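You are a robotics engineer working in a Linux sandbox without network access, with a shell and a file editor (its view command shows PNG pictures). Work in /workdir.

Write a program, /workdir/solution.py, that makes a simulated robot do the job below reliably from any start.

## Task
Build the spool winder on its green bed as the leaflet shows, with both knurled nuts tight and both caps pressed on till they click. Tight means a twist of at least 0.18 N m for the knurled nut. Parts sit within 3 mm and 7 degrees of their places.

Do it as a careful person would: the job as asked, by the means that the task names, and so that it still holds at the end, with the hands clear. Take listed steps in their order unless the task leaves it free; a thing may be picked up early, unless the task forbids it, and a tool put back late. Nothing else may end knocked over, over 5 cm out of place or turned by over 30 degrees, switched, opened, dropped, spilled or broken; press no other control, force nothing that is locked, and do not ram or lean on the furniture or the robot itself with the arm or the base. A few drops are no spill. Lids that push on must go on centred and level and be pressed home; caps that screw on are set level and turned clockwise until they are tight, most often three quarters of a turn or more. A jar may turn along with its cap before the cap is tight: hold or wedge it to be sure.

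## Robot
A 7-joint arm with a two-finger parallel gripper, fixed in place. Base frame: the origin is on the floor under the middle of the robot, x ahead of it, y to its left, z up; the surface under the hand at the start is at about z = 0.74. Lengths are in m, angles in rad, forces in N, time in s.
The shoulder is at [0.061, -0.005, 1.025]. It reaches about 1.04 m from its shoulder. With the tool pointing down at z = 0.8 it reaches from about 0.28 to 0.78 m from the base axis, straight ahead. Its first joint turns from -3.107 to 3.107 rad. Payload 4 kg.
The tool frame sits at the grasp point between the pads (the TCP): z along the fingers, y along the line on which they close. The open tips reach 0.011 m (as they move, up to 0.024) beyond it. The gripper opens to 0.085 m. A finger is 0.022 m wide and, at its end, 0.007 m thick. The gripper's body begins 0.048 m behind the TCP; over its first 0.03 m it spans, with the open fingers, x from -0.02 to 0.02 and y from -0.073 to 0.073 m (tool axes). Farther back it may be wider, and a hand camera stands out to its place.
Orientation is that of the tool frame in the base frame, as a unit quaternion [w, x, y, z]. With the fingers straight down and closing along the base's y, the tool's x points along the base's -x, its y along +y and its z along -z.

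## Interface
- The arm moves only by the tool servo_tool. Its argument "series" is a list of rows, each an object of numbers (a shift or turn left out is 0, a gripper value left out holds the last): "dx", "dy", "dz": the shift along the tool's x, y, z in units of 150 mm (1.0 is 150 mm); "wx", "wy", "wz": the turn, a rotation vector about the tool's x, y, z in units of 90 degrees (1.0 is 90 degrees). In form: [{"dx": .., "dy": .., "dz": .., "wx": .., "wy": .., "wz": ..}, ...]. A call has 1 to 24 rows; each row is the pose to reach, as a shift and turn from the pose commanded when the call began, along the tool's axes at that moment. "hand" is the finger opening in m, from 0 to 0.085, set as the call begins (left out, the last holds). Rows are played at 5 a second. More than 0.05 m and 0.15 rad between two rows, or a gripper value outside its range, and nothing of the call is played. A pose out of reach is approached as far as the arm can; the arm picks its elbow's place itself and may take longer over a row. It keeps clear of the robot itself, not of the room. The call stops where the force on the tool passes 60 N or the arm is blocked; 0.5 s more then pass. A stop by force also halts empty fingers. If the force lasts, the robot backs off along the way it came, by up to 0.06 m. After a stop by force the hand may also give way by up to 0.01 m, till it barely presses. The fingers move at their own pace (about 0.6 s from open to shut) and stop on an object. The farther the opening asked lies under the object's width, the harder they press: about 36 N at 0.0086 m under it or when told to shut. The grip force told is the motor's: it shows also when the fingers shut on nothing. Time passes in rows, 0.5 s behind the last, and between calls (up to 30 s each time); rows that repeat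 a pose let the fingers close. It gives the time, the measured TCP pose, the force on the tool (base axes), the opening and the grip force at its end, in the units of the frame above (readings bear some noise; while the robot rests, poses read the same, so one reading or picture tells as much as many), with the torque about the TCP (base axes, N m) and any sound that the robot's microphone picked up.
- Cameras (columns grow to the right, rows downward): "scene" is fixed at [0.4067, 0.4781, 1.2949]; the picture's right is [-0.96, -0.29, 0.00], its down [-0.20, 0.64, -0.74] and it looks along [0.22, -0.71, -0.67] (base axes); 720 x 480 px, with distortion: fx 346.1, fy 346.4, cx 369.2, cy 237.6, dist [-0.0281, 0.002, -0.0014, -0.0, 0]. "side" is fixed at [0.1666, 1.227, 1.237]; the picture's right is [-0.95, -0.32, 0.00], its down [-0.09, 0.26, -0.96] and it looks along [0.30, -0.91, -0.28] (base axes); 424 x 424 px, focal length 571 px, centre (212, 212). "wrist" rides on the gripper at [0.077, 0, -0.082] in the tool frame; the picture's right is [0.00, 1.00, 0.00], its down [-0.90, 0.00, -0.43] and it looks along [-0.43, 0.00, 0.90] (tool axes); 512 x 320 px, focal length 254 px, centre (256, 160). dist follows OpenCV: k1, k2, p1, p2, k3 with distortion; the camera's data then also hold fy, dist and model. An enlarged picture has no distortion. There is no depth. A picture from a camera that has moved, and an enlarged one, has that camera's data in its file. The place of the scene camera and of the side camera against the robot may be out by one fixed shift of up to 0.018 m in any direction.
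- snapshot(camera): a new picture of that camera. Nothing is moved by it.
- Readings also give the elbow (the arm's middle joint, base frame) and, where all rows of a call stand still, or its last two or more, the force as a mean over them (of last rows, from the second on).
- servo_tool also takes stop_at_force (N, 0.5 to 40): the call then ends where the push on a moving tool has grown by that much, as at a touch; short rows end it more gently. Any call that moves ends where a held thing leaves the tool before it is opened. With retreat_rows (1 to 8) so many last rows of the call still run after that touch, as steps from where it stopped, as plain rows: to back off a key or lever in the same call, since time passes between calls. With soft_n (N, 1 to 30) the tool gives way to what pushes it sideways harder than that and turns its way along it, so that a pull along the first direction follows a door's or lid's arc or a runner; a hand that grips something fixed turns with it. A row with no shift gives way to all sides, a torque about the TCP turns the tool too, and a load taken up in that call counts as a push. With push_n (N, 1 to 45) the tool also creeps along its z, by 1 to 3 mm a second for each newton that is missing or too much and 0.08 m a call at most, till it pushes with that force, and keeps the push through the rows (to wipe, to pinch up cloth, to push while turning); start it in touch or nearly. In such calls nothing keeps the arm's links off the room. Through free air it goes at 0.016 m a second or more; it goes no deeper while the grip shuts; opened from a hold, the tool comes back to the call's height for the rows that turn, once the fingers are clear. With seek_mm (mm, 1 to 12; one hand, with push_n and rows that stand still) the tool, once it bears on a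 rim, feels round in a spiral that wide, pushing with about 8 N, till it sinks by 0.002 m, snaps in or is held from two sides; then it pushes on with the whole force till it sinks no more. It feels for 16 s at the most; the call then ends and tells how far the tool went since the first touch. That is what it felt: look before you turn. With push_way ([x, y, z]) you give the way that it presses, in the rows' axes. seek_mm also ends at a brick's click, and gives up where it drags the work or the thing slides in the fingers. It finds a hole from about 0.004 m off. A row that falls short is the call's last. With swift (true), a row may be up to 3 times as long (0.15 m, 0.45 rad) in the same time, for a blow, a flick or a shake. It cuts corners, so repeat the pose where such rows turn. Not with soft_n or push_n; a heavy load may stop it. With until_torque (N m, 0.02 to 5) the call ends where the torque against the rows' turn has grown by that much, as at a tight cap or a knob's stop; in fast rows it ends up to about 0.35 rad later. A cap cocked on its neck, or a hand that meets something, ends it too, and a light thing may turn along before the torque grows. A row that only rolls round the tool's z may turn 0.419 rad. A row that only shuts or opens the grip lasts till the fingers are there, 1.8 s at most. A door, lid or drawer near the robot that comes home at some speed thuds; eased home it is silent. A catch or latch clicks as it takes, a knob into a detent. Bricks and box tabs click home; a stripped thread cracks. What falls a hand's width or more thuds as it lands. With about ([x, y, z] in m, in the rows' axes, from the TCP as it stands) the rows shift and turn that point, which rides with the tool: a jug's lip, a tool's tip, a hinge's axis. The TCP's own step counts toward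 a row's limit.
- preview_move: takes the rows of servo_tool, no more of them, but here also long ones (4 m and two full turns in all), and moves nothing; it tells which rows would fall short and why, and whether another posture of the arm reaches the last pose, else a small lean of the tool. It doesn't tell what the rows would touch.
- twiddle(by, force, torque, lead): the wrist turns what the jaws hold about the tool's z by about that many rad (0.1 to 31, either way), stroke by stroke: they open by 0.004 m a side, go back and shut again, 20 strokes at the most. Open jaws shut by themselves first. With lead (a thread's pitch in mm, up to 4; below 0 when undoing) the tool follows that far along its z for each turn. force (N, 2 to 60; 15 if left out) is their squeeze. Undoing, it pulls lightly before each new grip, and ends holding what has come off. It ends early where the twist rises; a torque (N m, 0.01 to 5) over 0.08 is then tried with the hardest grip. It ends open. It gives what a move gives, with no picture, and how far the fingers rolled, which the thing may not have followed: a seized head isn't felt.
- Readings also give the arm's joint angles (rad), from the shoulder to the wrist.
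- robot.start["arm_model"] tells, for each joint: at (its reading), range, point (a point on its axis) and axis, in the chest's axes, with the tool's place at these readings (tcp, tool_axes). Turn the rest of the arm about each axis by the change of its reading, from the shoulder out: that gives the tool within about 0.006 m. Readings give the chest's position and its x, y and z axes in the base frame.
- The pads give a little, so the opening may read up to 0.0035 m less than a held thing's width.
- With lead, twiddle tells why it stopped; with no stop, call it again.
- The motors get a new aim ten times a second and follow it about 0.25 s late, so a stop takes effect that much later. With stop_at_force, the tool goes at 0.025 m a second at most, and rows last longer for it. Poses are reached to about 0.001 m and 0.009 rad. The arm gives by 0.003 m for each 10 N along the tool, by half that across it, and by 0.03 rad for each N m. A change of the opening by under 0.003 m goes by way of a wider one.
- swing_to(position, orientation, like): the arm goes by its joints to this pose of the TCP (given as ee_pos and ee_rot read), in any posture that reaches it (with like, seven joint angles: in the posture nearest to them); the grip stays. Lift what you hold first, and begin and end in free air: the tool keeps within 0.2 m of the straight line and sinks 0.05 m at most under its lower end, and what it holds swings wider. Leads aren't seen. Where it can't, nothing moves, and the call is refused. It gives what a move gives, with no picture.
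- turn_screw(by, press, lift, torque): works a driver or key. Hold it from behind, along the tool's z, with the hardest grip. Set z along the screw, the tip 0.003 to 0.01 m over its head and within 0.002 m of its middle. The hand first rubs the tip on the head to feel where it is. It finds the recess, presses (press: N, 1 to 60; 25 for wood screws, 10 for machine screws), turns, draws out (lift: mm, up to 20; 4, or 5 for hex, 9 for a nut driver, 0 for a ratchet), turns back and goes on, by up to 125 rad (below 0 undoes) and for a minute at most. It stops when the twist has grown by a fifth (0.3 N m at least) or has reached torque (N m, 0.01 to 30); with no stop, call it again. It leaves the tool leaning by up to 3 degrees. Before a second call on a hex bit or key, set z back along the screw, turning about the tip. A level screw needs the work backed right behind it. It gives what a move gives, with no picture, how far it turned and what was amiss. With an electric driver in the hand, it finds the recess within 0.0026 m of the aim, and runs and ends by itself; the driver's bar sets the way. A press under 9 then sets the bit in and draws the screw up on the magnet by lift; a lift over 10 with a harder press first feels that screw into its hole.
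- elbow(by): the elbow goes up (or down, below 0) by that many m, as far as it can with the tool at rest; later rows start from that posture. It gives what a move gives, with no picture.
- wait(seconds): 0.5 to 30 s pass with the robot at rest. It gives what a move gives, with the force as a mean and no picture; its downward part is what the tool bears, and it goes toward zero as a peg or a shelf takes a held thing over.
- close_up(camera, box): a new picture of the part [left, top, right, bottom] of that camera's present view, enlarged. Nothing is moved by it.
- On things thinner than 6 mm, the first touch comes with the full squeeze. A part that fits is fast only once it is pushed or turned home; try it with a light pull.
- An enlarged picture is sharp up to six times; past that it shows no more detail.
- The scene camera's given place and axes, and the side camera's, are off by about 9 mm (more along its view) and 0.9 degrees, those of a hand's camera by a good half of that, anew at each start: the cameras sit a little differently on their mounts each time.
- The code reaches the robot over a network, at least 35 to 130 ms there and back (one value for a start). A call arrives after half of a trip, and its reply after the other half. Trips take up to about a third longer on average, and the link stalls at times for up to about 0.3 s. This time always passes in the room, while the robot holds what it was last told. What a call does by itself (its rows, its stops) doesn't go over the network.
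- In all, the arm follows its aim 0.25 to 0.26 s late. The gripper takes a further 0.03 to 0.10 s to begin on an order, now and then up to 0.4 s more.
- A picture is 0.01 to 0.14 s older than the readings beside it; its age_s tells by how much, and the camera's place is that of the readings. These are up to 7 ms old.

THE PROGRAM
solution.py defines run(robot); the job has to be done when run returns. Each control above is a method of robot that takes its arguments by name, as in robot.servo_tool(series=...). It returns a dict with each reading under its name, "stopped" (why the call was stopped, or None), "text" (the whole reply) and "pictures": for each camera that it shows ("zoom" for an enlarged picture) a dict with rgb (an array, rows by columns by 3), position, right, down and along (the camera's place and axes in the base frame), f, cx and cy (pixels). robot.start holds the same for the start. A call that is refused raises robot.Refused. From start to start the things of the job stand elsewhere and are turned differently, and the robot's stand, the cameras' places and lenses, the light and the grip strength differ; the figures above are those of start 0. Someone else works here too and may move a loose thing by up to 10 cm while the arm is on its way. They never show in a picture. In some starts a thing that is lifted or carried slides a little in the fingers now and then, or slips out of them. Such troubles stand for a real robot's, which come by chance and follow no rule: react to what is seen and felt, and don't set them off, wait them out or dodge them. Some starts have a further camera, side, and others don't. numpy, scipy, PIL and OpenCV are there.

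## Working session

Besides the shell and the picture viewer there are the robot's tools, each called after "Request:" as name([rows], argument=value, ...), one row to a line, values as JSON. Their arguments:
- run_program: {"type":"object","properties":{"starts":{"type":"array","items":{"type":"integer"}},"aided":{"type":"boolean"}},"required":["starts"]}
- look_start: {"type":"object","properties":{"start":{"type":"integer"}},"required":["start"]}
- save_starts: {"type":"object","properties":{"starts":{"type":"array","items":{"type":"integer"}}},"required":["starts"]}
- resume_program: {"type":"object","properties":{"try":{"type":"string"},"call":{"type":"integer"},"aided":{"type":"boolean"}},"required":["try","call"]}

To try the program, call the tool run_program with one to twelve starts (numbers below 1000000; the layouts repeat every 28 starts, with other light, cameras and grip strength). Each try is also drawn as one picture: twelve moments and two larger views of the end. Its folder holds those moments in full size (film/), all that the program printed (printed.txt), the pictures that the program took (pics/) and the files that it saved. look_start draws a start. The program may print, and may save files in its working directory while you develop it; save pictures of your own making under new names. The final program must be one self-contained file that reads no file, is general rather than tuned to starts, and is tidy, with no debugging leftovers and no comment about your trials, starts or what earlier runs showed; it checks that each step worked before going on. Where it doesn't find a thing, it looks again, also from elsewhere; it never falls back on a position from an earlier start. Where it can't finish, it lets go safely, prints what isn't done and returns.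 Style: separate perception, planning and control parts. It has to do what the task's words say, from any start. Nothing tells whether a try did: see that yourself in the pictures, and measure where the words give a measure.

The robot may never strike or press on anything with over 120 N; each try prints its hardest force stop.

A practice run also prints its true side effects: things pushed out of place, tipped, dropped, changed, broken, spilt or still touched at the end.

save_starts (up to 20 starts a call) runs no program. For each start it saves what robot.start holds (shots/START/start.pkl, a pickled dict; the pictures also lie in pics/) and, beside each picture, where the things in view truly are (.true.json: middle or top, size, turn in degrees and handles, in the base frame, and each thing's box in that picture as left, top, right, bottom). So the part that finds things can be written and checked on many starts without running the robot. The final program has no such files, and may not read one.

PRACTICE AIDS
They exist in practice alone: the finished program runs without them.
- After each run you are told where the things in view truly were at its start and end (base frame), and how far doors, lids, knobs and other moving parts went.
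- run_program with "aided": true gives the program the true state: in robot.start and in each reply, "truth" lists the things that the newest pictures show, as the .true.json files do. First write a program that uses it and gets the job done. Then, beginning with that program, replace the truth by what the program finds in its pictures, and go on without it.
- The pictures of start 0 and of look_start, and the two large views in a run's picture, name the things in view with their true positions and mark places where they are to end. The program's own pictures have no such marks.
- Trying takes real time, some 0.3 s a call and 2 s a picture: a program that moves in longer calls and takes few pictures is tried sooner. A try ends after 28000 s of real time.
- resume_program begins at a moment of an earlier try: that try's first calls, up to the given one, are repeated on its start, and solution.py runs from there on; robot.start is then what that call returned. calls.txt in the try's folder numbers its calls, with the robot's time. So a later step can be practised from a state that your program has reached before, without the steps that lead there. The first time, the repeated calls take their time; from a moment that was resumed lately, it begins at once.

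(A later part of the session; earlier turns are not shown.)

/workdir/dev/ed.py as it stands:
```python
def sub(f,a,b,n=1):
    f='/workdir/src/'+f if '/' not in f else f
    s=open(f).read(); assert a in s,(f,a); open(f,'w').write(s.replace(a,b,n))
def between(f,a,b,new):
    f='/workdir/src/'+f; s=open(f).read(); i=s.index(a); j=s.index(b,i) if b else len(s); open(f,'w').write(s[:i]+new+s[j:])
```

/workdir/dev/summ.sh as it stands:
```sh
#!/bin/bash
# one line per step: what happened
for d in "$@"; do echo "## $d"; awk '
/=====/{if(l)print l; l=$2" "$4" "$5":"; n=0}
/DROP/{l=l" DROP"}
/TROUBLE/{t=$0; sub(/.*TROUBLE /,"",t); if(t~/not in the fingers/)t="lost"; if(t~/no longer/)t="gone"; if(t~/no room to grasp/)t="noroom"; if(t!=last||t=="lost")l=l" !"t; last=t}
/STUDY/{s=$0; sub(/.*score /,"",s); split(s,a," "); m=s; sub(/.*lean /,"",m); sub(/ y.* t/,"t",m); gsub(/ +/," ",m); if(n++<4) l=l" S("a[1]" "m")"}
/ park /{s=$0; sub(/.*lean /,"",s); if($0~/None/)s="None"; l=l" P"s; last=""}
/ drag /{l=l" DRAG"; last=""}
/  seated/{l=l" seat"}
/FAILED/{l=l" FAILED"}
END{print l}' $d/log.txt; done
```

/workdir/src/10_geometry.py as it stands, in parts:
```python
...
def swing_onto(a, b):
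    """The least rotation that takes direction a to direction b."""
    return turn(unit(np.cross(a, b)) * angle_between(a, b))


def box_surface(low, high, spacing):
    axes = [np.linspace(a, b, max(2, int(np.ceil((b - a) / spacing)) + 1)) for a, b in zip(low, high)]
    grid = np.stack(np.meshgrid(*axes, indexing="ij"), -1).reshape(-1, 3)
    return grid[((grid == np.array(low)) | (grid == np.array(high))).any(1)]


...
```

```bash
cd /workdir; for s in 122 123 124 127; do echo == $s; grep -B7 -A3 "not in the fingers" runs/038_start$s/log.txt | cut -c1-170; done; grep -h "tight?\|twiddled\|rose" runs/038*/log.txt | cut -c1-150 | head -70
```

```text
== 122
[280 #153] ===== spindle gear
[288 #157]   measure spindle gear d [-0.06 -0.06  0.  ] -0.0 s0.86 p0.75 
[291 #158]  grasp heading -165 tilt 0 lean 0 [ 0.    0.   18.18]
[297 #161]   measure spindle gear d [-0.18  0.26  0.  ] 0.1 s0.72 p0.83 
[300 #164]   measure spindle gear d [-0.06  0.13  0.  ] -0.3 s0.68 p0.74 
[300 #164]  gripped 0.0159 35.6 [-0.4  0.1 -0.4]
[307 #166]    >> stopped in row 20: the held thing left the tool; the commanded pose is now the measured one [0.3, -0.3, 0.1] 0.0
[307 #166] TROUBLE it is not in the fingers
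[323 #175]   elbow 0.08093328220988309 [ 0.47  0.68  0.59  1.33 -0.38  1.25 -0.84]
[324 #176]    >> out of reach, approached as far as the arm can: row 1 [0.6, -0.4, 0.4] 0.0851
[341 #185] STUDY spindle gear score 0.73 [655. 157. 751.] lean 102 
== 123
[207 #120] STUDY medium gear score 0.87 [590. 387. 748.] lean 0 
[227 #124]   measure medium gear d [0.1  0.17 0.  ] 0.0 s0.86 p0.87 
[230 #125]  grasp heading -105 tilt 0 lean 0 [ 0.    0.   18.78]
[235 #128]   measure medium gear d [ 0.06 -0.    0.  ] -0.0 s0.85 p0.88 
[240 #133]   measure medium gear d [-0.33 -0.06  0.  ] -0.0 s0.83 p0.89 
[240 #133]  gripped 0.0469 35.6 [ 0.2 -0.2  0.7]
[248 #135]    >> stopped in row 22: the held thing left the tool; the commanded pose is now the measured one [0.8, 0.0, 0.5] 0.0
[248 #135] TROUBLE it is not in the fingers
[279 #153] STUDY medium gear score 0.87 [562. 134. 759.] lean 0 
[311 #158]   measure medium gear d [0.01 0.02 0.  ] 0.0 s0.92 p0.85 
[313 #159]  grasp heading 140 tilt 0 lean 0 [ 0.    0.   18.78]
== 124
[249 #141] ===== spindle gear
[257 #144]   measure spindle gear d [0.09 0.03 0.  ] -0.1 s0.85 p0.75 
[259 #145]  grasp heading -165 tilt 0 lean 0 [ 0.    0.   18.18]
[265 #148]   measure spindle gear d [-0.52 -0.12  0.  ] 0.1 s0.76 p0.81 
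[268 #151]   measure spindle gear d [ 0.28 -0.17  0.  ] 0.0 s0.68 p0.77 
[268 #151]  gripped 0.0156 22.6 [-0.1 -0.5 -0.5]
[274 #154]    >> stopped in row 1: the held thing left the tool; the commanded pose is now the measured one [0.7, -0.8, -0.3] 0.0003
[274 #154] TROUBLE it is not in the fingers
[305 #172] STUDY spindle gear score 0.72 [608.  43. 751.] lean 101 
[331 #178]   measure spindle gear d [ 0.15 -0.33  0.  ] -1.2 s0.68 p0.93 
[338 #179]  grasp heading 75 tilt 61 lean 101 [-5.88 -0.   19.98]
== 127
[182 #99]    >> out of reach, approached as far as the arm can: row 1 [-0.3, -0.1, -0.4] 0.0847
[184 #101]   measure large gear d [-0.09 -0.35  0.  ] 0.0 s0.96 p0.92 
[186 #102]  grasp heading -105 tilt 0 lean 0 [ 0.    0.   11.97]
[191 #105]   measure large gear d [0.24 0.01 0.  ] 0.1 s0.91 p0.94 
[195 #109]   measure large gear d [-0.45  0.16  0.  ] -0.2 s0.92 p0.92 
[195 #109]  gripped 0.0211 39.7 [0.6 0.1 1.4]
[201 #111]    >> stopped in row 15: the held thing left the tool; the commanded pose is now the measured one [-1.2, 0.1, 1.2] 0.0
[201 #111] TROUBLE it is not in the fingers
[216 #119]   elbow 0.07830773302987193 [ 0.52  0.63  0.57  1.41 -0.36  1.2  -1.26]
[217 #120]    >> out of reach, approached as far as the arm can: row 1 [0.2, 0.8, 0.3] 0.0852
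[220 #121]   elbow 0.07526096743770057 [ 0.45  0.53  0.55  1.74 -0.58  0.92 -1.71]
[722 #368]  twiddled 0.28 [ 0.85 -0.67  3.23] -2.847
[791 #374]  twiddled 0.28 [ 0.32 -0.15  1.13] -2.847
[836 #379]    >> fingers rolled: 4.73 | strokes: 5 | stopped: the twist at the wrist rose to the torque asked for [-0.1, -0.3, -1.3] 0.0376
[836 #379]  twiddled 0.28 [-0.06 -0.08  1.33] -0.538
[842 #383]  tight? 0.35 -0.07799452691587216 [0.01, -0.07, -0.04]
[959 #420]  twiddled 0.28 [ 0.72 -0.45  3.73] -2.779
[1026 #425]  twiddled 0.28 [ 0.53 -0.51  2.33] -2.819
[1073 #430]    >> fingers rolled: 5.201 | strokes: 4 | stopped: the twist at the wrist rose to the torque asked for [-0.4, -0.3, -0.6] 0.0389
[1073 #430]  twiddled 0.28 [ 0.84 -0.83  1.43] -0.269
[1078 #434]  tight? 0.13 -0.023375709900980812 [-0.09, 0.08, -0.2]
[931 #446]  twiddled 0.28 [ 0.28 -0.96  3.23] -2.904
[999 #451]  twiddled 0.28 [-0.12 -0.96  1.43] -2.908
[1048 #459]    >> fingers rolled: 4.922 | strokes: 5 | stopped: the twist at the wrist rose to the torque asked for [0.1, -0.6, 0.4] 0.0388
[1048 #459]  twiddled 0.28 [ 0.05 -0.82  0.73] -0.696
[1055 #465]  tight? 0.22999999999999998 -0.014548220826418046 [-0.07, 0.11, -0.06]
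[1180 #504]  twiddled 0.28 [ 0.39 -1.22  5.03] -2.89
[1252 #512]  twiddled 0.28 [ 0.61 -1.22  3.93] -2.985
[1294 #520]    >> fingers rolled: 4.52 | strokes: 4 | stopped: the twist at the wrist rose to the torque asked for [-0.5, -0.5, -0.5] 0.0386
[1294 #520]  twiddled 0.28 [ 0.36 -1.05  4.33] -2.426
[1308 #529]  tight? 0.19 -0.017102510077839472 [-0.03, 0.01, -0.2]
[682 #326]  twiddled 0.28 [-0.61  0.15  4.73] -2.998
[749 #330]  twiddled 0.28 [-0.11  0.29  3.23] -2.864
[792 #334]    >> fingers rolled: 4.765 | strokes: 4 | stopped: the twist at the wrist rose to the torque asked for [0.2, 0.2, 0.3] 0.0389
[792 #334]  twiddled 0.28 [-0.17 -0.14  2.93] -0.827
[797 #338]  tight? 0.22 -0.010195507995824027 [-0.07, 0.06, -0.11]
[912 #374]  twiddled 0.28 [-0.63  0.2   3.93] -2.899
[980 #379]  twiddled 0.28 [-0.2  -0.12  2.33] -2.897
[1025 #384]    >> fingers rolled: 4.922 | strokes: 5 | stopped: the twist at the wrist rose to the torque asked for [0.3, 0.7, 0.0] 0.038
[1025 #384]  twiddled 0.28 [-0.27 -0.09  1.43] -0.682
[1031 #389]  tight? 0.32999999999999996 -0.036051083993779987 [-0.02, -0.03, -0.04]
[793 #401]  twiddled 0.26105 [-0.01 -0.52  4.43] -2.871
[861 #406]  twiddled 0.26105 [-0.13 -0.61  1.93] -2.859
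[936 #412]  twiddled 0.26105 [-0.65 -0.14  1.13] -1.227
[990 #418]    >> fingers rolled: 4.52 | strokes: 7 | stopped: the twist at the wrist rose to the torque asked for [1.0, 0.5, -0.1] 0.0393
[990 #418]  twiddled 0.26105 [-0.21 -0.06  0.43] -1.939
[1000 #425]  tight? 0.15 -0.009908290409509135 [0.04, 0.04, -0.06]
[1153 #484]  twiddled 0.2576 [-0.42 -0.53  5.23] -2.798
[1223 #492]  twiddled 0.2576 [-1.41  0.31  3.53] -2.801
[1291 #499]    >> fingers rolled: 6.545 | strokes: 7 | stopped: the twist at the wrist rose to the torque asked for [0.3, -0.1, 0.6] 0.0394
[1291 #499]  twiddled 0.2576 [-0.96 -0.21  3.13] -0.536
[1296 #503]  tight? 0.16999999999999998 -0.0017173147737126193 [-0.04, 0.04, -0.04]
[510 #274]  twiddled 0.28 [-0.84 -0.77  4.93] -2.892
[575 #278]  twiddled 0.28 [-1.04 -0.4   3.33] -2.902
[618 #282]    >> fingers rolled: 4.765 | strokes: 4 | stopped: the twist at the wrist rose to the torque asked for [0.2, 0.1, -0.4] 0.0372
[618 #282]  twiddled 0.28 [-0.9  -0.    3.43] -0.754
[625 #288]  tight? 0.25 -0.020350943335461835 [0.02, 0.07, -0.2]
[744 #325]  twiddled 0.28 [-0.08 -0.64  2.63] -2.957
[811 #330]  twiddled 0.28 [-1.4   0.05  1.63] -2.957
[856 #335]    >> fingers rolled: 4.939 | strokes: 5 | stopped: the twist at the wrist rose to the torque asked for [-0.5, 0.6, 0.1] 0.0388
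[856 #335]  twiddled 0.28 [-0.4  -0.46  1.43] -0.73
[861 #339]  tight? 0.10999999999999999 -0.008927336801236585 [0.06, -0.11, -0.16]
[601 #305]  twiddled 0.25415 [ 0.2  -0.33  3.63] -2.923
[666 #309]  twiddled 0.25415 [-0.51 -0.26  1.83] -2.923
[701 #316]    >> fingers rolled: 2.059 | strokes: 3 | stopped: the twist at the wrist rose to the torque asked for [0.0, 0.0, -0.5] 0.0384
[701 #316]  twiddled 0.25415 [0.74 0.02 1.03] -0.227
[706 #320]  tight? 0.12 -0.006183760168023245 [-0.05, 0.02, -0.02]
[824 #354]  twiddled 0.253 [ 0.84 -0.46  3.33] -3.005
[894 #361]  twiddled 0.253 [ 0.79 -0.2   1.63] -2.981
[941 #368]    >> fingers rolled: 4.939 | strokes: 5 | stopped: the twist at the wrist rose to the torque asked for [-0.2, -0.1, -0.8] 0.0384
[941 #368]  twiddled 0.253 [ 0.35 -0.04  2.33] -0.625
[946 #372]  tight? 0.09999999999999999 0.0019073140657717147 [-0.02, -0.02, 0.06]
[664 #327]  twiddled 0.28 [0.38 0.07 4.83] -2.859
[732 #334]  twiddled 0.28 [0.94 0.35 2.93] -2.864
[779 #341]    >> fingers rolled: 5.48 | strokes: 4 | stopped: the twist at the wrist rose to the torque asked for [-0.5, 0.8, -0.3] 0.0379
[779 #341]  twiddled 0.28 [0.67 0.   2.63] -0.244
[786 #347]  tight? 0.32999999999999996 -0.016139416331622414 [-0.07, 0.01, -0.19]
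[936 #394]  twiddled 0.28 [1.25 0.05 3.33] -2.915
[1002 #398]  twiddled 0.28 [1.51 0.15 1.43] -2.88
[1047 #402]    >> fingers rolled: 5.009 | strokes: 4 | stopped: the twist at the wrist rose to the torque asked for [0.3, 0.0, 0.3] 0.0387
[1047 #402]  twiddled 0.28 [0.32 0.69 0.73] -1.011
```

```bash
cd /workdir; grep -l "crack" runs/*/log.txt; grep -n swing_onto dev/*.py src/*.py | cut -c1-100; python3 - <<'E'
import sys; sys.path.insert(0,'/workdir/dev')
from ed import *
between('10_geometry.py','def swing_onto(a, b):','def box_surface(','')
E
dev/build.sh; du -sh runs; df -h . | tail -1
```

```text
dev/final_028.py:52:def swing_onto(a, b):
src/10_geometry.py:43:def swing_onto(a, b):
5.9G	runs
/dev/vda        252G  7.4G   74G  10% /
```

Request:
run_program(starts=[128,129,130,131,132,133,134,135,136,137])

```text
start 128: the program ran to its end; ended at 11909 s after 5202 calls; force stops 0; side effects: none; picture: runs/039_start128/film.png
truly, at the start (base frame, m): large gear middle [0.384, 0.273, 0.767], turned -20.0 degrees; medium gear middle [0.474, 0.12, 0.748], turned -62.0 degrees; spindle gear middle [0.529, 0.223, 0.777], turned 147.0 degrees; gear bridge middle [0.74, 0.08, 0.756], turned -90.0 degrees; spacer middle [0.724, -0.116, 0.748], turned 172.0 degrees; spacer middle [0.778, -0.19, 0.748], turned 15.0 degrees; crank handle middle [0.807, 0.383, 0.76], turned 81.0 degrees; bare spool middle [0.83, -0.252, 0.76], turned 147.0 degrees; thread guide middle [0.74, -0.205, 0.774], turned -90.0 degrees; cone disc middle [0.48, -0.155, 0.745], turned -43.0 degrees; silk cone middle [0.632, -0.147, 0.777], turned -26.0 degrees; knurled nut middle [0.702, -0.261, 0.747], turned 71.0 degrees; knurled nut middle [0.642, -0.274, 0.747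], turned -143.0 degrees; crank cap middle [0.519, -0.252, 0.747], turned 133.0 degrees; spool cap middle [0.649, -0.082, 0.747], turned -87.0 degrees
truly, at the end (base frame, m): large gear middle [0.58, 0.135, 0.779], turned -90.0 degrees; medium gear middle [0.58, 0.077, 0.76], turned 1.0 degrees; spindle gear middle [0.58, 0.04, 0.789], turned -90.0 degrees; gear bridge middle [0.579, 0.088, 0.772], turned -90.0 degrees; spacer middle [0.58, 0.187, 0.76], turned 82.0 degrees; crank handle middle [0.807, 0.383, 0.76], turned 81.0 degrees; bare spool middle [0.83, -0.252, 0.76], turned 147.0 degrees; thread guide middle [0.74, -0.205, 0.774], turned -90.0 degrees; cone disc middle [0.641, -0.002, 0.757], turned -14.0 degrees; silk cone middle [0.632, -0.147, 0.777], turned -26.0 degrees; knurled nut middle [0.702, -0.261, 0.747], turned 71.0 degrees; knurled nut middle [0.58, 0.186, 0.783], turned -73.0 degrees; crank cap middle [0.519, -0.252, 0.747], turned 133.0 degrees; spool cap middle [0.649, -0.082, 0.747], turned -87.0 degrees; spool winder leaflet middle [0.929, 0.08, 0.873], turned -90.0 degrees
knurled nut: it is not in the fingers
knurled nut: it was not found
knurled nut: it was not found
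knurled nut: it was not found
knurled nut: it was not found
knurled nut: it was not found
knurled nut: it was not found
knurled nut: it was not found
knurled nut: it was not found
knurled nut: it was not found
knurled nut: it was not found
knurled nut: it was not found
knurled nut: it was not found
knurled nut: it was not found
knurled nut: it was not found
knurled nut: it was not found
knurled nut: it was not found
knurled nut: it was not found
knurled nut: it was not found
knurled nut: it was not found
knurled nut: it was not found
Stopped, since the knurled nut could not be fitted. Not fitted: knurled nut, thread guide, crank handle, bare spool, silk cone, crank cap, spool cap.

start 129: the program ran to its end; ended at 1296 s after 574 calls; force stops 0; side effects: none; picture: runs/039_start129/film.png
truly, at the start (base frame, m): large gear middle [0.51, 0.044, 0.767], turned -134.0 degrees; medium gear middle [0.435, -0.087, 0.748], turned 19.0 degrees; spindle gear middle [0.726, 0.071, 0.777], turned -68.0 degrees; gear bridge middle [0.69, -0.17, 0.756], turned -90.0 degrees; spacer middle [0.38, -0.154, 0.748], turned -73.0 degrees; spacer middle [0.629, -0.42, 0.748], turned -151.0 degrees; crank handle middle [0.706, 0.167, 0.76], turned -146.0 degrees; bare spool middle [0.498, -0.399, 0.76], turned -152.0 degrees; thread guide middle [0.69, -0.455, 0.774], turned -90.0 degrees; cone disc middle [0.715, -0.307, 0.745], turned 93.0 degrees; silk cone middle [0.565, -0.386, 0.777], turned 17.0 degrees; knurled nut middle [0.341, -0.206, 0.747], turned 119.0 degrees; knurled nut middle [0.518, -0.456, 0.747], turned 149.0 degrees; crank cap middle [0.439, -0.326, 0.747], turned 139.0 degrees; spool cap middle [0.398, -0.463, 0.747], turned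 -91.0 degrees
truly, at the end (base frame, m): large gear middle [0.53, -0.115, 0.779], turned -90.0 degrees; medium gear middle [0.53, -0.173, 0.76], turned -42.0 degrees; spindle gear middle [0.53, -0.209, 0.789], turned -176.0 degrees; gear bridge middle [0.529, -0.16, 0.772], turned -90.0 degrees; spacer middle [0.53, -0.257, 0.76], turned -103.0 degrees; spacer middle [0.53, -0.064, 0.76], turned 148.0 degrees; crank handle middle [0.529, -0.138, 0.816], turned -90.0 degrees; bare spool middle [0.529, -0.209, 0.798], turned -159.0 degrees; thread guide middle [0.597, -0.182, 0.786], turned -90.0 degrees; cone disc middle [0.591, -0.251, 0.757], turned 103.0 degrees; silk cone middle [0.591, -0.251, 0.799], turned 37.0 degrees; knurled nut middle [0.53, -0.064, 0.783], turned -90.0 degrees; knurled nut middle [0.53, -0.258, 0.783], turned -59.0 degrees; crank cap middle [0.53, -0.115, 0.814], turned 167.0 degrees; spool cap middle [0.53, -0.209, 0.826], turned -70.0 degrees; spool winder leaflet middle [0.869, -0.105, 0.873], turned -91.0 degrees
The spool winder is built.

start 130: the program ran to its end; ended at 1360 s after 605 calls; force stops 0; side effects: none; picture: runs/039_start130/film.png
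truly, at the start (base frame, m): large gear middle [0.419, 0.131, 0.767], turned 14.0 degrees; medium gear middle [0.611, 0.439, 0.748], turned 151.0 degrees; spindle gear middle [0.496, 0.009, 0.777], turned 149.0 degrees; gear bridge middle [0.74, 0.08, 0.756], turned -90.0 degrees; spacer middle [0.825, -0.175, 0.748], turned -39.0 degrees; spacer middle [0.504, 0.132, 0.748], turned 15.0 degrees; crank handle middle [0.49, 0.345, 0.76], turned 75.0 degrees; bare spool middle [0.658, -0.196, 0.76], turned 104.0 degrees; thread guide middle [0.74, -0.205, 0.774], turned -90.0 degrees; cone disc middle [0.767, -0.28, 0.745], turned 47.0 degrees; silk cone middle [0.761, -0.09, 0.777], turned -108.0 degrees; knurled nut middle [0.595, -0.163, 0.747], turned 121.0 degrees; knurled nut middle [0.464, -0.069, 0.747], turned 45.0 degrees; crank cap middle [0.692, -0.129, 0.747], turned -164.0 degrees; spool cap middle [0.616, -0.076, 0.747], turned -72.0 degrees
truly, at the end (base frame, m): large gear middle [0.58, 0.135, 0.779], turned 90.0 degrees; medium gear middle [0.58, 0.077, 0.76], turned -59.0 degrees; spindle gear middle [0.58, 0.041, 0.789], turned -121.0 degrees; gear bridge middle [0.579, 0.089, 0.772], turned -90.0 degrees; spacer middle [0.579, 0.187, 0.76], turned 51.0 degrees; spacer middle [0.579, -0.008, 0.76], turned 35.0 degrees; crank handle middle [0.581, 0.112, 0.816], turned -90.0 degrees; bare spool middle [0.579, 0.04, 0.798], turned 173.0 degrees; thread guide middle [0.647, 0.068, 0.786], turned -91.0 degrees; cone disc middle [0.641, -0.002, 0.757], turned -68.0 degrees; silk cone middle [0.64, -0.001, 0.799], turned -108.0 degrees; knurled nut middle [0.58, -0.008, 0.783], turned -74.0 degrees; knurled nut middle [0.58, 0.186, 0.783],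 turned -146.0 degrees; crank cap middle [0.58, 0.135, 0.814], turned -133.0 degrees; spool cap middle [0.58, 0.041, 0.826], turned -12.0 degrees; spool winder leaflet middle [0.908, 0.132, 0.873], turned -92.0 degrees
large gear: it is no longer where it was
knurled nut: it is not in the fingers
The spool winder is built.

start 131: the program ran to its end; ended at 1997 s after 875 calls; force stops 0; side effects: none; picture: runs/039_start131/film.png
truly, at the start (base frame, m): large gear middle [0.396, 0.272, 0.767], turned 22.0 degrees; medium gear middle [0.468, 0.371, 0.748], turned -127.0 degrees; spindle gear middle [0.471, 0.138, 0.777], turned -167.0 degrees; gear bridge middle [0.69, 0.13, 0.756], turned -90.0 degrees; spacer middle [0.371, 0.15, 0.748], turned -143.0 degrees; spacer middle [0.665, -0.191, 0.748], turned 143.0 degrees; crank handle middle [0.654, 0.416, 0.76], turned 62.0 degrees; bare spool middle [0.427, -0.024, 0.76], turned 48.0 degrees; thread guide middle [0.69, -0.155, 0.774], turned -90.0 degrees; cone disc middle [0.518, -0.189, 0.745], turned -100.0 degrees; silk cone middle [0.663, -0.047, 0.777], turned -1.0 degrees; knurled nut middle [0.742, -0.12, 0.747], turned -154.0 degrees; knurled nut middle [0.508, -0.083, 0.747], turned -98.0 degrees; crank cap middle [0.636, 0.074, 0.747], turned 11.0 degrees; spool cap middle [0.392, 0.109, 0.747], turned -54.0 degrees
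truly, at the end (base frame, m): large gear middle [0.53, 0.186, 0.779], turned 91.0 degrees; medium gear middle [0.53, 0.127, 0.76], turned 140.0 degrees; spindle gear middle [0.53, 0.091, 0.789], turned -94.0 degrees; gear bridge middle [0.529, 0.14, 0.772], turned -90.0 degrees; spacer middle [0.53, 0.237, 0.76], turned -153.0 degrees; spacer middle [0.53, 0.042, 0.76], turned 154.0 degrees; crank handle middle [0.531, 0.163, 0.816], turned -90.0 degrees; bare spool middle [0.53, 0.091, 0.798], turned 94.0 degrees; thread guide middle [0.597, 0.118, 0.786], turned -91.0 degrees; cone disc middle [0.591, 0.049, 0.757], turned -90.0 degrees; silk cone middle [0.591, 0.049, 0.799], turned 10.0 degrees; knurled nut middle [0.53, 0.042, 0.783], turned 0.0 degrees; knurled nut middle [0.53, 0.236, 0.783], turned 92.0 degrees; crank cap middle [0.53, 0.185, 0.814], turned 31.0 degrees; spool cap middle [0.53, 0.091, 0.826], turned -60.0 degrees; spool winder leaflet middle [0.873, 0.13, 0.873], turned -87.0 degrees
large gear: it is not in the fingers
spacer: it is not in the fingers
spacer: it is not in the fingers
spacer: it is not in the fingers
spacer: it is not in the fingers
gear bridge: it is not in the fingers
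The spool winder is built.

start 132: the program ran to its end; ended at 1248 s after 536 calls; force stops 0; side effects: none; picture: runs/039_start132/film.png
truly, at the start (base frame, m): large gear middle [0.579, 0.312, 0.767], turned -76.0 degrees; medium gear middle [0.511, 0.215, 0.748], turned -53.0 degrees; spindle gear middle [0.459, 0.139, 0.777], turned -76.0 degrees; gear bridge middle [0.74, 0.03, 0.756], turned -90.0 degrees; spacer middle [0.381, -0.156, 0.748], turned -144.0 degrees; spacer middle [0.752, -0.133, 0.748], turned 141.0 degrees; crank handle middle [0.674, 0.248, 0.76], turned -60.0 degrees; bare spool middle [0.5, -0.142, 0.76], turned -101.0 degrees; thread guide middle [0.74, -0.255, 0.774], turned -90.0 degrees; cone disc middle [0.625, -0.292, 0.745], turned 64.0 degrees; silk cone middle [0.706, -0.32, 0.777], turned 51.0 degrees; knurled nut middle [0.426, -0.105, 0.747], turned 125.0 degrees; knurled nut middle [0.5, 0.019, 0.747], turned 13.0 degrees; crank cap middle [0.567, -0.188, 0.747], turned 136.0 degrees; spool cap middle [0.793, -0.216, 0.747], turned 126.0 degrees; floss card middle [0.559, 0.447, 0.763], turned -90.0 degrees
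truly, at the end (base frame, m): large gear middle [0.58, 0.085, 0.779], turned -90.0 degrees; medium gear middle [0.58, 0.027, 0.76], turned 0.0 degrees; spindle gear middle [0.58, -0.009, 0.789], turned -179.0 degrees; gear bridge middle [0.579, 0.039, 0.772], turned -90.0 degrees; spacer middle [0.579, 0.137, 0.76], turned -23.0 degrees; spacer middle [0.58, -0.059, 0.76], turned 120.0 degrees; crank handle middle [0.581, 0.062, 0.816], turned -90.0 degrees; bare spool middle [0.58, -0.009, 0.798], turned -140.0 degrees; thread guide middle [0.647, 0.018, 0.786], turned -89.0 degrees; cone disc middle [0.642, -0.052, 0.757], turned 84.0 degrees; silk cone middle [0.641, -0.051, 0.799], turned -29.0 degrees; knurled nut middle [0.58, 0.136, 0.783], turned -49.0 degrees; knurled nut middle [0.58, -0.058, 0.783], turned 150.0 degrees; crank cap middle [0.58, 0.085, 0.814], turned 77.0 degrees; spool cap middle [0.58, -0.009, 0.826], turned 126.0 degrees; spool winder leaflet middle [0.925, -0.007, 0.873], turned -89.0 degrees
The spool winder is built.

start 133: the program ran to its end; ended at 1327 s after 616 calls; force stops 0; side effects: none; picture: runs/039_start133/film.png
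truly, at the start (base frame, m): large gear middle [0.618, 0.358, 0.767], turned -169.0 degrees; medium gear middle [0.748, 0.359, 0.748], turned 56.0 degrees; spindle gear middle [0.656, 0.446, 0.777], turned 135.0 degrees; gear bridge middle [0.74, 0.13, 0.756], turned -90.0 degrees; spacer middle [0.907, -0.157, 0.748], turned -13.0 degrees; spacer middle [0.497, -0.005, 0.748], turned 2.0 degrees; crank handle middle [0.49, 0.088, 0.76], turned 175.0 degrees; bare spool middle [0.648, -0.19, 0.76], turned -20.0 degrees; thread guide middle [0.74, -0.155, 0.774], turned -90.0 degrees; cone disc middle [0.515, -0.091, 0.745], turned 49.0 degrees; silk cone middle [0.478, -0.221, 0.777], turned -171.0 degrees; knurled nut middle [0.791, 0.102, 0.747], turned 136.0 degrees; knurled nut middle [0.468, 0.157, 0.747], turned 41.0 degrees; crank cap middle [0.759, -0.038, 0.747], turned -23.0 degrees; spool cap middle [0.804, -0.082, 0.747], turned -39.0 degrees
truly, at the end (base frame, m): large gear middle [0.58, 0.186, 0.779], turned 89.0 degrees; medium gear middle [0.58, 0.127, 0.76], turned 99.0 degrees; spindle gear middle [0.58, 0.091, 0.789], turned 151.0 degrees; gear bridge middle [0.579, 0.139, 0.772], turned -90.0 degrees; spacer middle [0.581, 0.042, 0.76], turned 108.0 degrees; spacer middle [0.58, 0.237, 0.76], turned 91.0 degrees; crank handle middle [0.58, 0.162, 0.816], turned -90.0 degrees; bare spool middle [0.58, 0.091, 0.798], turned 52.0 degrees; thread guide middle [0.647, 0.118, 0.786], turned -91.0 degrees; cone disc middle [0.642, 0.048, 0.757], turned 69.0 degrees; silk cone middle [0.642, 0.048, 0.799], turned 148.0 degrees; knurled nut middle [0.58, 0.042, 0.783], turned -120.0 degrees; knurled nut middle [0.58, 0.236, 0.783], turned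 139.0 degrees; crank cap middle [0.58, 0.185, 0.814], turned -4.0 degrees; spool cap middle [0.58, 0.091, 0.826], turned -9.0 degrees; spool winder leaflet middle [0.929, 0.13, 0.873], turned -90.0 degrees
large gear: it is no longer where it was
The spool winder is built.

start 134: the program ran to its end; ended at 1354 s after 605 calls; force stops 0; side effects: none; picture: runs/039_start134/film.png
truly, at the start (base frame, m): large gear middle [0.34, 0.188, 0.767], turned 97.0 degrees; medium gear middle [0.628, 0.318, 0.748], turned -89.0 degrees; spindle gear middle [0.612, 0.461, 0.777], turned 17.0 degrees; gear bridge middle [0.69, 0.13, 0.756], turned -90.0 degrees; spacer middle [0.577, -0.117, 0.748], turned 154.0 degrees; spacer middle [0.552, -0.046, 0.748], turned 115.0 degrees; crank handle middle [0.733, 0.439, 0.76], turned -91.0 degrees; bare spool middle [0.41, -0.008, 0.76], turned -53.0 degrees; thread guide middle [0.69, -0.155, 0.774], turned -90.0 degrees; cone disc middle [0.449, -0.147, 0.745], turned -176.0 degrees; silk cone middle [0.605, -0.19, 0.777], turned 134.0 degrees; knurled nut middle [0.817, -0.144, 0.747], turned 150.0 degrees; knurled nut middle [0.623, -0.088, 0.747], turned -7.0 degrees; crank cap middle [0.464, 0.261, 0.747], turned 105.0 degrees; spool cap middle [0.367, 0.118, 0.747], turned 76.0 degrees
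truly, at the end (base frame, m): large gear middle [0.53, 0.185, 0.779], turned 90.0 degrees; medium gear middle [0.53, 0.127, 0.76], turned -43.0 degrees; spindle gear middle [0.53, 0.091, 0.789], turned 37.0 degrees; gear bridge middle [0.53, 0.139, 0.772], turned -90.0 degrees; spacer middle [0.53, 0.043, 0.76], turned -145.0 degrees; spacer middle [0.531, 0.236, 0.76], turned 24.0 degrees; crank handle middle [0.53, 0.162, 0.816], turned -90.0 degrees; bare spool middle [0.53, 0.091, 0.798], turned -3.0 degrees; thread guide middle [0.597, 0.119, 0.786], turned -91.0 degrees; cone disc middle [0.592, 0.048, 0.757], turned -166.0 degrees; silk cone middle [0.592, 0.05, 0.799], turned 154.0 degrees; knurled nut middle [0.53, 0.236, 0.783], turned -57.0 degrees; knurled nut middle [0.53, 0.042, 0.783], turned 144.0 degrees; crank cap middle [0.53, 0.185, 0.814], turned -165.0 degrees; spool cap middle [0.53, 0.091, 0.826], turned 56.0 degrees; spool winder leaflet middle [0.854, 0.167, 0.873], turned -85.0 degrees
The spool winder is built.

start 135: the program ran to its end; ended at 1560 s after 676 calls; force stops 0; side effects: none; picture: runs/039_start135/film.png
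truly, at the start (base frame, m): large gear middle [0.52, 0.237, 0.767], turned -111.0 degrees; medium gear middle [0.698, 0.35, 0.748], turned 12.0 degrees; spindle gear middle [0.41, 0.054, 0.777], turned 85.0 degrees; gear bridge middle [0.69, 0.03, 0.756], turned -90.0 degrees; spacer middle [0.704, -0.113, 0.748], turned 11.0 degrees; spacer middle [0.511, -0.262, 0.748], turned 8.0 degrees; crank handle middle [0.718, 0.226, 0.76], turned 34.0 degrees; bare spool middle [0.639, 0.013, 0.76], turned 156.0 degrees; thread guide middle [0.69, -0.255, 0.774], turned -90.0 degrees; cone disc middle [0.544, -0.161, 0.745], turned 96.0 degrees; silk cone middle [0.427, -0.021, 0.777], turned -163.0 degrees; knurled nut middle [0.582, -0.253, 0.747], turned -116.0 degrees; knurled nut middle [0.434, -0.255, 0.747], turned 28.0 degrees; crank cap middle [0.397, -0.133, 0.747], turned 98.0 degrees; spool cap middle [0.448, -0.344, 0.747], turned -31.0 degrees
truly, at the end (base frame, m): large gear middle [0.53, 0.085, 0.779], turned -90.0 degrees; medium gear middle [0.53, 0.027, 0.76], turned 59.0 degrees; spindle gear middle [0.53, -0.009, 0.789], turned 5.0 degrees; gear bridge middle [0.53, 0.04, 0.772], turned -90.0 degrees; spacer middle [0.53, 0.137, 0.76], turned 162.0 degrees; spacer middle [0.531, -0.058, 0.76], turned -3.0 degrees; crank handle middle [0.531, 0.062, 0.816], turned -90.0 degrees; bare spool middle [0.53, -0.009, 0.798], turned 106.0 degrees; thread guide middle [0.597, 0.019, 0.786], turned -89.0 degrees; cone disc middle [0.592, -0.052, 0.757], turned 105.0 degrees; silk cone middle [0.592, -0.051, 0.799], turned -163.0 degrees; knurled nut middle [0.53, -0.058, 0.783], turned 52.0 degrees; knurled nut middle [0.53, 0.136, 0.783], turned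 -135.0 degrees; crank cap middle [0.53, 0.085, 0.814], turned 152.0 degrees; spool cap middle [0.53, -0.009, 0.826], turned -99.0 degrees; spool winder leaflet middle [0.876, -0.055, 0.873], turned -89.0 degrees
crank handle: it is not in the fingers
spool cap: it is not in the fingers
The spool winder is built.

start 136: the program ran to its end; ended at 1227 s after 572 calls; force stops 0; side effects: none; picture: runs/039_start136/film.png
truly, at the start (base frame, m): large gear middle [0.675, 0.165, 0.767], turned -98.0 degrees; medium gear middle [0.408, 0.113, 0.748], turned 159.0 degrees; spindle gear middle [0.492, 0.218, 0.777], turned 121.0 degrees; gear bridge middle [0.692, -0.024, 0.756], turned -85.0 degrees; spacer middle [0.703, -0.243, 0.748], turned 140.0 degrees; spacer middle [0.629, -0.219, 0.748], turned 58.0 degrees; crank handle middle [0.397, -0.038, 0.76], turned -115.0 degrees; bare spool middle [0.336, -0.18, 0.76], turned -147.0 degrees; thread guide middle [0.69, -0.305, 0.774], turned -90.0 degrees; cone disc middle [0.514, -0.367, 0.745], turned -171.0 degrees; silk cone middle [0.411, -0.118, 0.777], turned 80.0 degrees; knurled nut middle [0.701, -0.391, 0.747], turned 129.0 degrees; knurled nut middle [0.808, -0.318, 0.747], turned 60.0 degrees; crank cap middle [0.524, -0.207, 0.747], turned 63.0 degrees; spool cap middle [0.58, -0.224, 0.747], turned 81.0 degrees
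truly, at the end (base frame, m): large gear middle [0.53, 0.035, 0.779], turned -90.0 degrees; medium gear middle [0.53, -0.022, 0.76], turned 60.0 degrees; spindle gear middle [0.53, -0.059, 0.789], turned 1.0 degrees; gear bridge middle [0.53, -0.01, 0.772], turned -90.0 degrees; spacer middle [0.531, -0.108, 0.76], turned 109.0 degrees; spacer middle [0.531, 0.087, 0.76], turned 178.0 degrees; crank handle middle [0.531, 0.012, 0.816], turned -90.0 degrees; bare spool middle [0.53, -0.059, 0.798], turned -164.0 degrees; thread guide middle [0.597, -0.032, 0.786], turned -92.0 degrees; cone disc middle [0.59, -0.102, 0.757], turned 129.0 degrees; silk cone middle [0.59, -0.102, 0.799], turned 80.0 degrees; knurled nut middle [0.53, 0.086, 0.783], turned -172.0 degrees; knurled nut middle [0.53, -0.108, 0.783], turned -83.0 degrees; crank cap middle [0.53, 0.035, 0.814], turned 83.0 degrees; spool cap middle [0.53, -0.059, 0.826], turned 92.0 degrees; spool winder leaflet middle [0.879, -0.02, 0.873], turned -90.0 degrees
The spool winder is built.

start 137: the program ran to its end; ended at 1306 s after 563 calls; force stops 0; side effects: none; picture: runs/039_start137/film.png
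truly, at the start (base frame, m): large gear middle [0.437, -0.022, 0.767], turned 18.0 degrees; medium gear middle [0.586, 0.384, 0.748], turned -78.0 degrees; spindle gear middle [0.586, 0.268, 0.777], turned -13.0 degrees; gear bridge middle [0.74, 0.03, 0.756], turned -90.0 degrees; spacer middle [0.55, -0.244, 0.748], turned 87.0 degrees; spacer middle [0.709, -0.135, 0.748], turned 176.0 degrees; crank handle middle [0.656, 0.227, 0.76], turned 74.0 degrees; bare spool middle [0.67, -0.329, 0.76], turned 61.0 degrees; thread guide middle [0.74, -0.255, 0.774], turned -90.0 degrees; cone disc middle [0.406, -0.122, 0.745], turned -141.0 degrees; silk cone middle [0.802, -0.253, 0.777], turned 180.0 degrees; knurled nut middle [0.764, -0.117, 0.747], turned -7.0 degrees; knurled nut middle [0.596, -0.142, 0.747], turned -13.0 degrees; crank cap middle [0.496, 0.082, 0.747], turned 73.0 degrees; spool cap middle [0.488, -0.266, 0.747], turned -2.0 degrees
truly, at the end (base frame, m): large gear middle [0.58, 0.085, 0.779], turned 90.0 degrees; medium gear middle [0.58, 0.027, 0.76], turned 59.0 degrees; spindle gear middle [0.58, -0.01, 0.789], turned 65.0 degrees; gear bridge middle [0.58, 0.039, 0.772], turned -90.0 degrees; spacer middle [0.58, -0.059, 0.76], turned 68.0 degrees; spacer middle [0.581, 0.136, 0.76], turned -93.0 degrees; crank handle middle [0.579, 0.062, 0.816], turned -90.0 degrees; bare spool middle [0.581, -0.009, 0.798], turned 34.0 degrees; thread guide middle [0.647, 0.018, 0.786], turned -90.0 degrees; cone disc middle [0.641, -0.053, 0.757], turned -131.0 degrees; silk cone middle [0.641, -0.052, 0.799], turned -170.0 degrees; knurled nut middle [0.58, -0.058, 0.783], turned 136.0 degrees; knurled nut middle [0.58, 0.136, 0.783], turned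 155.0 degrees; crank cap middle [0.58, 0.085, 0.814], turned 73.0 degrees; spool cap middle [0.58, -0.01, 0.826], turned 28.0 degrees; spool winder leaflet middle [0.929, 0.03, 0.873], turned -90.0 degrees
bare spool: it is not in the fingers
The spool winder is built.
```

```bash
cd /workdir; wc -l src/*.py; dev/summ.sh runs/039_start128 | head -60; grep -n "not found" runs/039_start128/log.txt | head -30
```

```text
    14 src/00_head.py
    88 src/10_geometry.py
    16 src/15_hand.py
   162 src/20_shapes.py
   189 src/25_kit.py
   175 src/30_view.py
   103 src/32_fitting.py
   153 src/33_fallen.py
   301 src/34_finding.py
   461 src/40_planning.py
   192 src/50_arm.py
   189 src/55_scout.py
   508 src/60_job.py
  2551 total
## runs/039_start128
#89] large gear: seat
#115] medium gear: seat
#139] spindle gear: seat
#165] spacer : seat
#192] spacer : seat
#212] cone disc: seat
#234] gear bridge: seat
#256] knurled nut: S(0.33 101 ) S(0.31 77 ) !lost S(0.70 0 ) S(0.31 74 ) seat
#435] knurled nut: S(0.33 103 ) S(0.33 78 ) S(0.16 84 ) S(0.20 97 ) !it was not found
232:[1434 #629] TROUBLE it was not found
290:[1964 #859] TROUBLE it was not found
360:[2517 #1101] TROUBLE it was not found
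435:[3060 #1346] TROUBLE it was not found
493:[3606 #1575] TROUBLE it was not found
559:[4182 #1820] TROUBLE it was not found
631:[4783 #2074] TROUBLE it was not found
700:[5355 #2316] TROUBLE it was not found
761:[5925 #2553] TROUBLE it was not found
817:[6528 #2811] TROUBLE it was not found
886:[7109 #3064] TROUBLE it was not found
943:[7661 #3299] TROUBLE it was not found
995:[8187 #3529] TROUBLE it was not found
1060:[8721 #3765] TROUBLE it was not found
1117:[9234 #3990] TROUBLE it was not found
1184:[9756 #4231] TROUBLE it was not found
1247:[10287 #4467] TROUBLE it was not found
1313:[10803 #4704] TROUBLE it was not found
1382:[11357 #4951] TROUBLE it was not found
1452:[11898 #5198] TROUBLE it was not found
```

```bash
cd /workdir; cat src/55_scout.py
```

```text
# ---------------------------------------------------------------------------
# Control: looking about
# ---------------------------------------------------------------------------

class Scout:
    """Carries the camera about to find the bed and the parts, and keeps the scene up to date."""

    LOOKOUTS = [np.array([x, y, 0]) for y in (0, -0.15, 0.15, -0.29, 0.29) for x in (0.04, 0.21, -0.13)]

    def __init__(self, arm):
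        self.arm, self.scene = arm, None

    @property
    def space(self):
        return Space(self.arm.reach, self.scene)

    def find_bed(self):
        """Find the bed, and by its pins the camera's true seat on the hand."""
        arm = self.arm
        sideways = np.clip(arm.tool.p[1], -0.12, 0.12) - arm.tool.p[1]
        arm.feel(np.array([0, np.clip(sideways, -0.06, 0.06), 0]), 15, 0.005)
        spots = [np.array([x, y, TABLE]) for y in (0, 0.15, -0.12) for x in (0.55, 0.45)]
        arm.swing(arm.overlook(spots[0], 0.41) or arm.tool)
        arm.grip(0.085)
        for spot in spots:
            for distance in (0.41, 0.36, 0.36):
                arm.move(arm.overlook(spot, distance) or arm.aim)
                view = arm.look()
                arm.tint = view.tint = commonest_colour(view)
                middle, bed = find_green(view)
                dev_view('bed', view, BED if bed else None, bed)  # DEV
                if bed is not None and self.study_bed(bed):
                    return
                if middle is None:
                    break
                spot = middle - [0.04, 0, 0]
        raise Trouble("the bed was not found")

    def study_bed(self, bed):
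        arm, views = self.arm, []
        middle = bed(BED_MIDDLE)
        for heading, tilts in ((90, [0]), (180, [20]), (270, [0]), (180, [-10, 0, 10])):
            poses = [arm.looking_pose(middle + 0.02 * UP, tool_axes(*np.radians([heading, tilt])), 0.28)
                     for tilt in tilts]
            for pose in list(filter(arm.reach.allows, poses))[:1]:
                arm.move(pose)
                for ends in ((-0.065, 0.06), (0.055, 0.178)):
                    views.append(arm.look(bed([[x, y, 0.014] for x in ends for y in (-0.036, 0.086)]), 0.004))
        for side in (-0.15, 0.15):
            arm.move(arm.overlook(middle + [-0.055, side, 0], 0.3) or arm.aim)
            views.append(arm.look(bed(BED.hull)))
        mount, bed, share = max((calibrate(views, bed.turned(end, middle)) for end in (0, np.pi)),
                                key=lambda fit: fit[2])
        dev('mount', dev_pose(mount), 'bed', dev_pose(bed), '%.2f' % share, len(views))  # DEV
        if share > 0.5:
            arm.mount, self.scene = mount, Scene(Pose([*bed.p[:2], TABLE], bed.R))
        return share > 0.5

    def lookout(self, offset, distance=0.36, known_free=False):
        """A pose for looking down at about that offset from the bed's middle, or None if there is no room."""
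        poses = (self.arm.overlook(self.scene.middle + offset * [share, 1, 1], distance) for share in (1, 0.75, 0.5))
        return next((pose for pose in poses if pose is not None
                     and (known_free or self.space.clearance(hand_balls(85), pose) > 0.01)), None)

    def survey(self):
        """Look the table over from the bed outward, going only where earlier pictures have shown room."""
        for offset in self.LOOKOUTS:
            pose = self.lookout(offset, known_free=offset[1] == 0)
            if pose is not None:
                self.arm.move(pose)
                self.scan()
            else: dev('skip', offset)  # DEV

    def scan(self):
        """Take a wide picture, which is returned, and an enlarged one of each thing that may be a lacking part."""
        arm, scene = self.arm, self.scene
        wide, examined = self.overview(), []
        for hint in sight_parts(wide, list(filter(scene.lacks, KINDS)), scene.unexplained(wide)):
            fresh = all(np.linalg.norm(level(hint.middle - spot)) > 0.015 for spot in examined)
            if hint.score > 0.3 and fresh and scene.lacks(hint.kind):
                examined.append(hint.middle)
                close = arm.look(hint.hull, 0.018)
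                part = identify(close, hint.middle, scene.unexplained(close))
                dev_identified(close, hint, part)  # DEV
                if part is not None and scene.lacks(part.kind):
                    scene.add(part)
        return wide

    def overview(self):
        """Take a wide picture, and note the free space that it shows and the parts that it shows to be gone."""
        wide = self.arm.look()
        dev_view('scan', wide, tint=wide.tint)  # DEV
        self.scene.surroundings.carve(wide)
        self.scene.forget_missing(wide)
        return wide

    def find(self, kind, near):
        """The loose parts of that kind.

        One that has gone missing is sought, first round the place `near`, and in a second round from lower down.
        """
        arm, scene, studied = self.arm, self.scene, []
        offsets = sorted(self.LOOKOUTS, key=lambda offset: np.linalg.norm(level(scene.middle + offset - near)))
        rounds = [(offset, 0.36) for offset in offsets] + [(offset - [0.05, 0.04, 0], 0.28) for offset in offsets]
        for count, (offset, distance) in enumerate(rounds):
            if not scene.lacks(kind) or count >= 4 and any(part.kind is kind for part in scene.loose):
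                break
            pose = self.lookout(offset, distance)
            if pose is not None and arm.can_travel(self.space, pose):
                arm.travel(self.space, pose)
                arm.grip(0.085)
                self.seek_fallen(self.overview() if count < len(offsets) else self.scan(), near, studied)
        return [part for part in scene.loose if part.kind is kind]

    def seek_fallen(self, wide, near, studied):
        """Study the patches in a wide picture that may be lacking parts, but for those `studied` twice already."""
        scene = self.scene
        for kind in filter(scene.lacks, KINDS):
            lines = [wide.on_plane(pixel, TABLE + np.arange(4, 90, 2.0)[:, None] * MM)
                     for pixel in scene.stray_patches(wide, kind)]
            for line in sorted(lines, key=lambda line: np.linalg.norm(line[8] - near))[:2]:
                repeats = sum(other is kind and np.linalg.norm(spot - line[8]) < 0.03 for other, spot in studied)
                if repeats < 2 and scene.lacks(kind):
                    studied.append((kind, line[8]))
                    part = self.study(kind, line, 1.0 * repeats)
                    if part is not None:
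                        scene.add(part)

    def vantages(self, spot, distance, first_heading):
        """Up to three poses for looking at a spot from sides as unlike as can be."""
        arm, space, chosen = self.arm, self.space, []
        poses = [arm.looking_pose(spot, tool_axes(first_heading + np.radians(heading), np.radians(tilt)), distance)
                 for tilt in (-12, 0, 15, 30, 45) for heading in range(0, 360, 30)]
        sides = [(pose, unit(pose(arm.camera_on_tool.p) - spot)) for pose in poses
                 if arm.reach.allows(pose) and space.clearance(arm.balls, pose) > 0.015]
        while sides and len(chosen) < 3:
            taken = [side for _, side in chosen] or [UP]
            chosen.append(max(sides, key=lambda option: min(angle_between(option[1], side) for side in taken)))
        return sorted((pose for pose, _ in chosen), key=arm.reach.roll)

    def study(self, kind, line, first_heading):
        """The part of that kind that lies somewhere on a line of sight, or None."""
        arm, scene, size, views = self.arm, self.scene, kind.shape.size, []
        for pose in self.vantages(line[8], 0.21 + size / 3, first_heading):
            if arm.can_travel(self.space, pose):
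                arm.travel(self.space, pose)
                views.append(arm.look(line[:40 if scene.is_over_bed(line[8]) else 24], 0.7 * size))
        if len(views) < 2:
            return None
        part = Study(kind, views, scene, line).solve()
        if part.upright and kind.detail:
            part.pose = yaw_by_detail(kind, views[0], part.pose)
        dev_studied(arm, part, views, line, scene)  # DEV
        return part if part.score > (0.33 if part.upright else 0.45) and scene.could_bear(part) else None

    def measure(self, part, reach, yaw_doubt):
        """Fit a loose part anew in an enlarged picture, which is returned; None if the part is not there."""
        view = self.arm.look(part.hull, reach + 0.003)
        pose, share = fit_standing(part.kind, view, part.pose, reach, yaw_doubt if part.upright else 0,
                                   self.scene.hider(part))
        dev_measured('measure', view, part, pose, share, Part(part.kind, pose).paint_share(view))  # DEV
        if not Part(part.kind, pose).shows_in(view, share):
            return None
        part.pose = pose
        return view

    def inspect(self, kind):
        """Look from above how the fitted part of that kind is turned, and take note of it; the part is returned."""
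        arm, shape = self.arm, kind.shape
        part = next(part for part in self.scene.built if part.kind is kind)
        lookout = arm.overlook(part.pose.p + shape.height * UP, 0.2 + shape.radius)
        if lookout is not None and arm.can_travel(self.space, lookout):
            arm.travel(self.space, lookout)
            view = arm.look(np.concatenate([part.pose.turned(yaw)(shape.hull) for yaw in ANY_YAW]), 0.004)
            pose, share = fit_standing(kind, view, part.pose, 1.5 * MM, np.pi, self.scene.hider(part))
            dev_measured('inspect', view, part, pose, share, Part(kind, pose).paint_share(view))  # DEV
            if share > 0.5:
                part.pose = pose
        return part

    def find_seated(self, kind, goal):
        """The part that an enlarged picture shows on a seat, or None."""
        view = self.arm.look(goal(kind.shape.hull), 0.008)
        pose, share = fit_seated(kind, view, goal, self.scene.hider())
        part = Part(kind, pose)
        dev_measured('seated', view, Part(kind, goal), pose, share, part.paint_share(view))  # DEV
        return part if part.shows_in(view, share) else None
```

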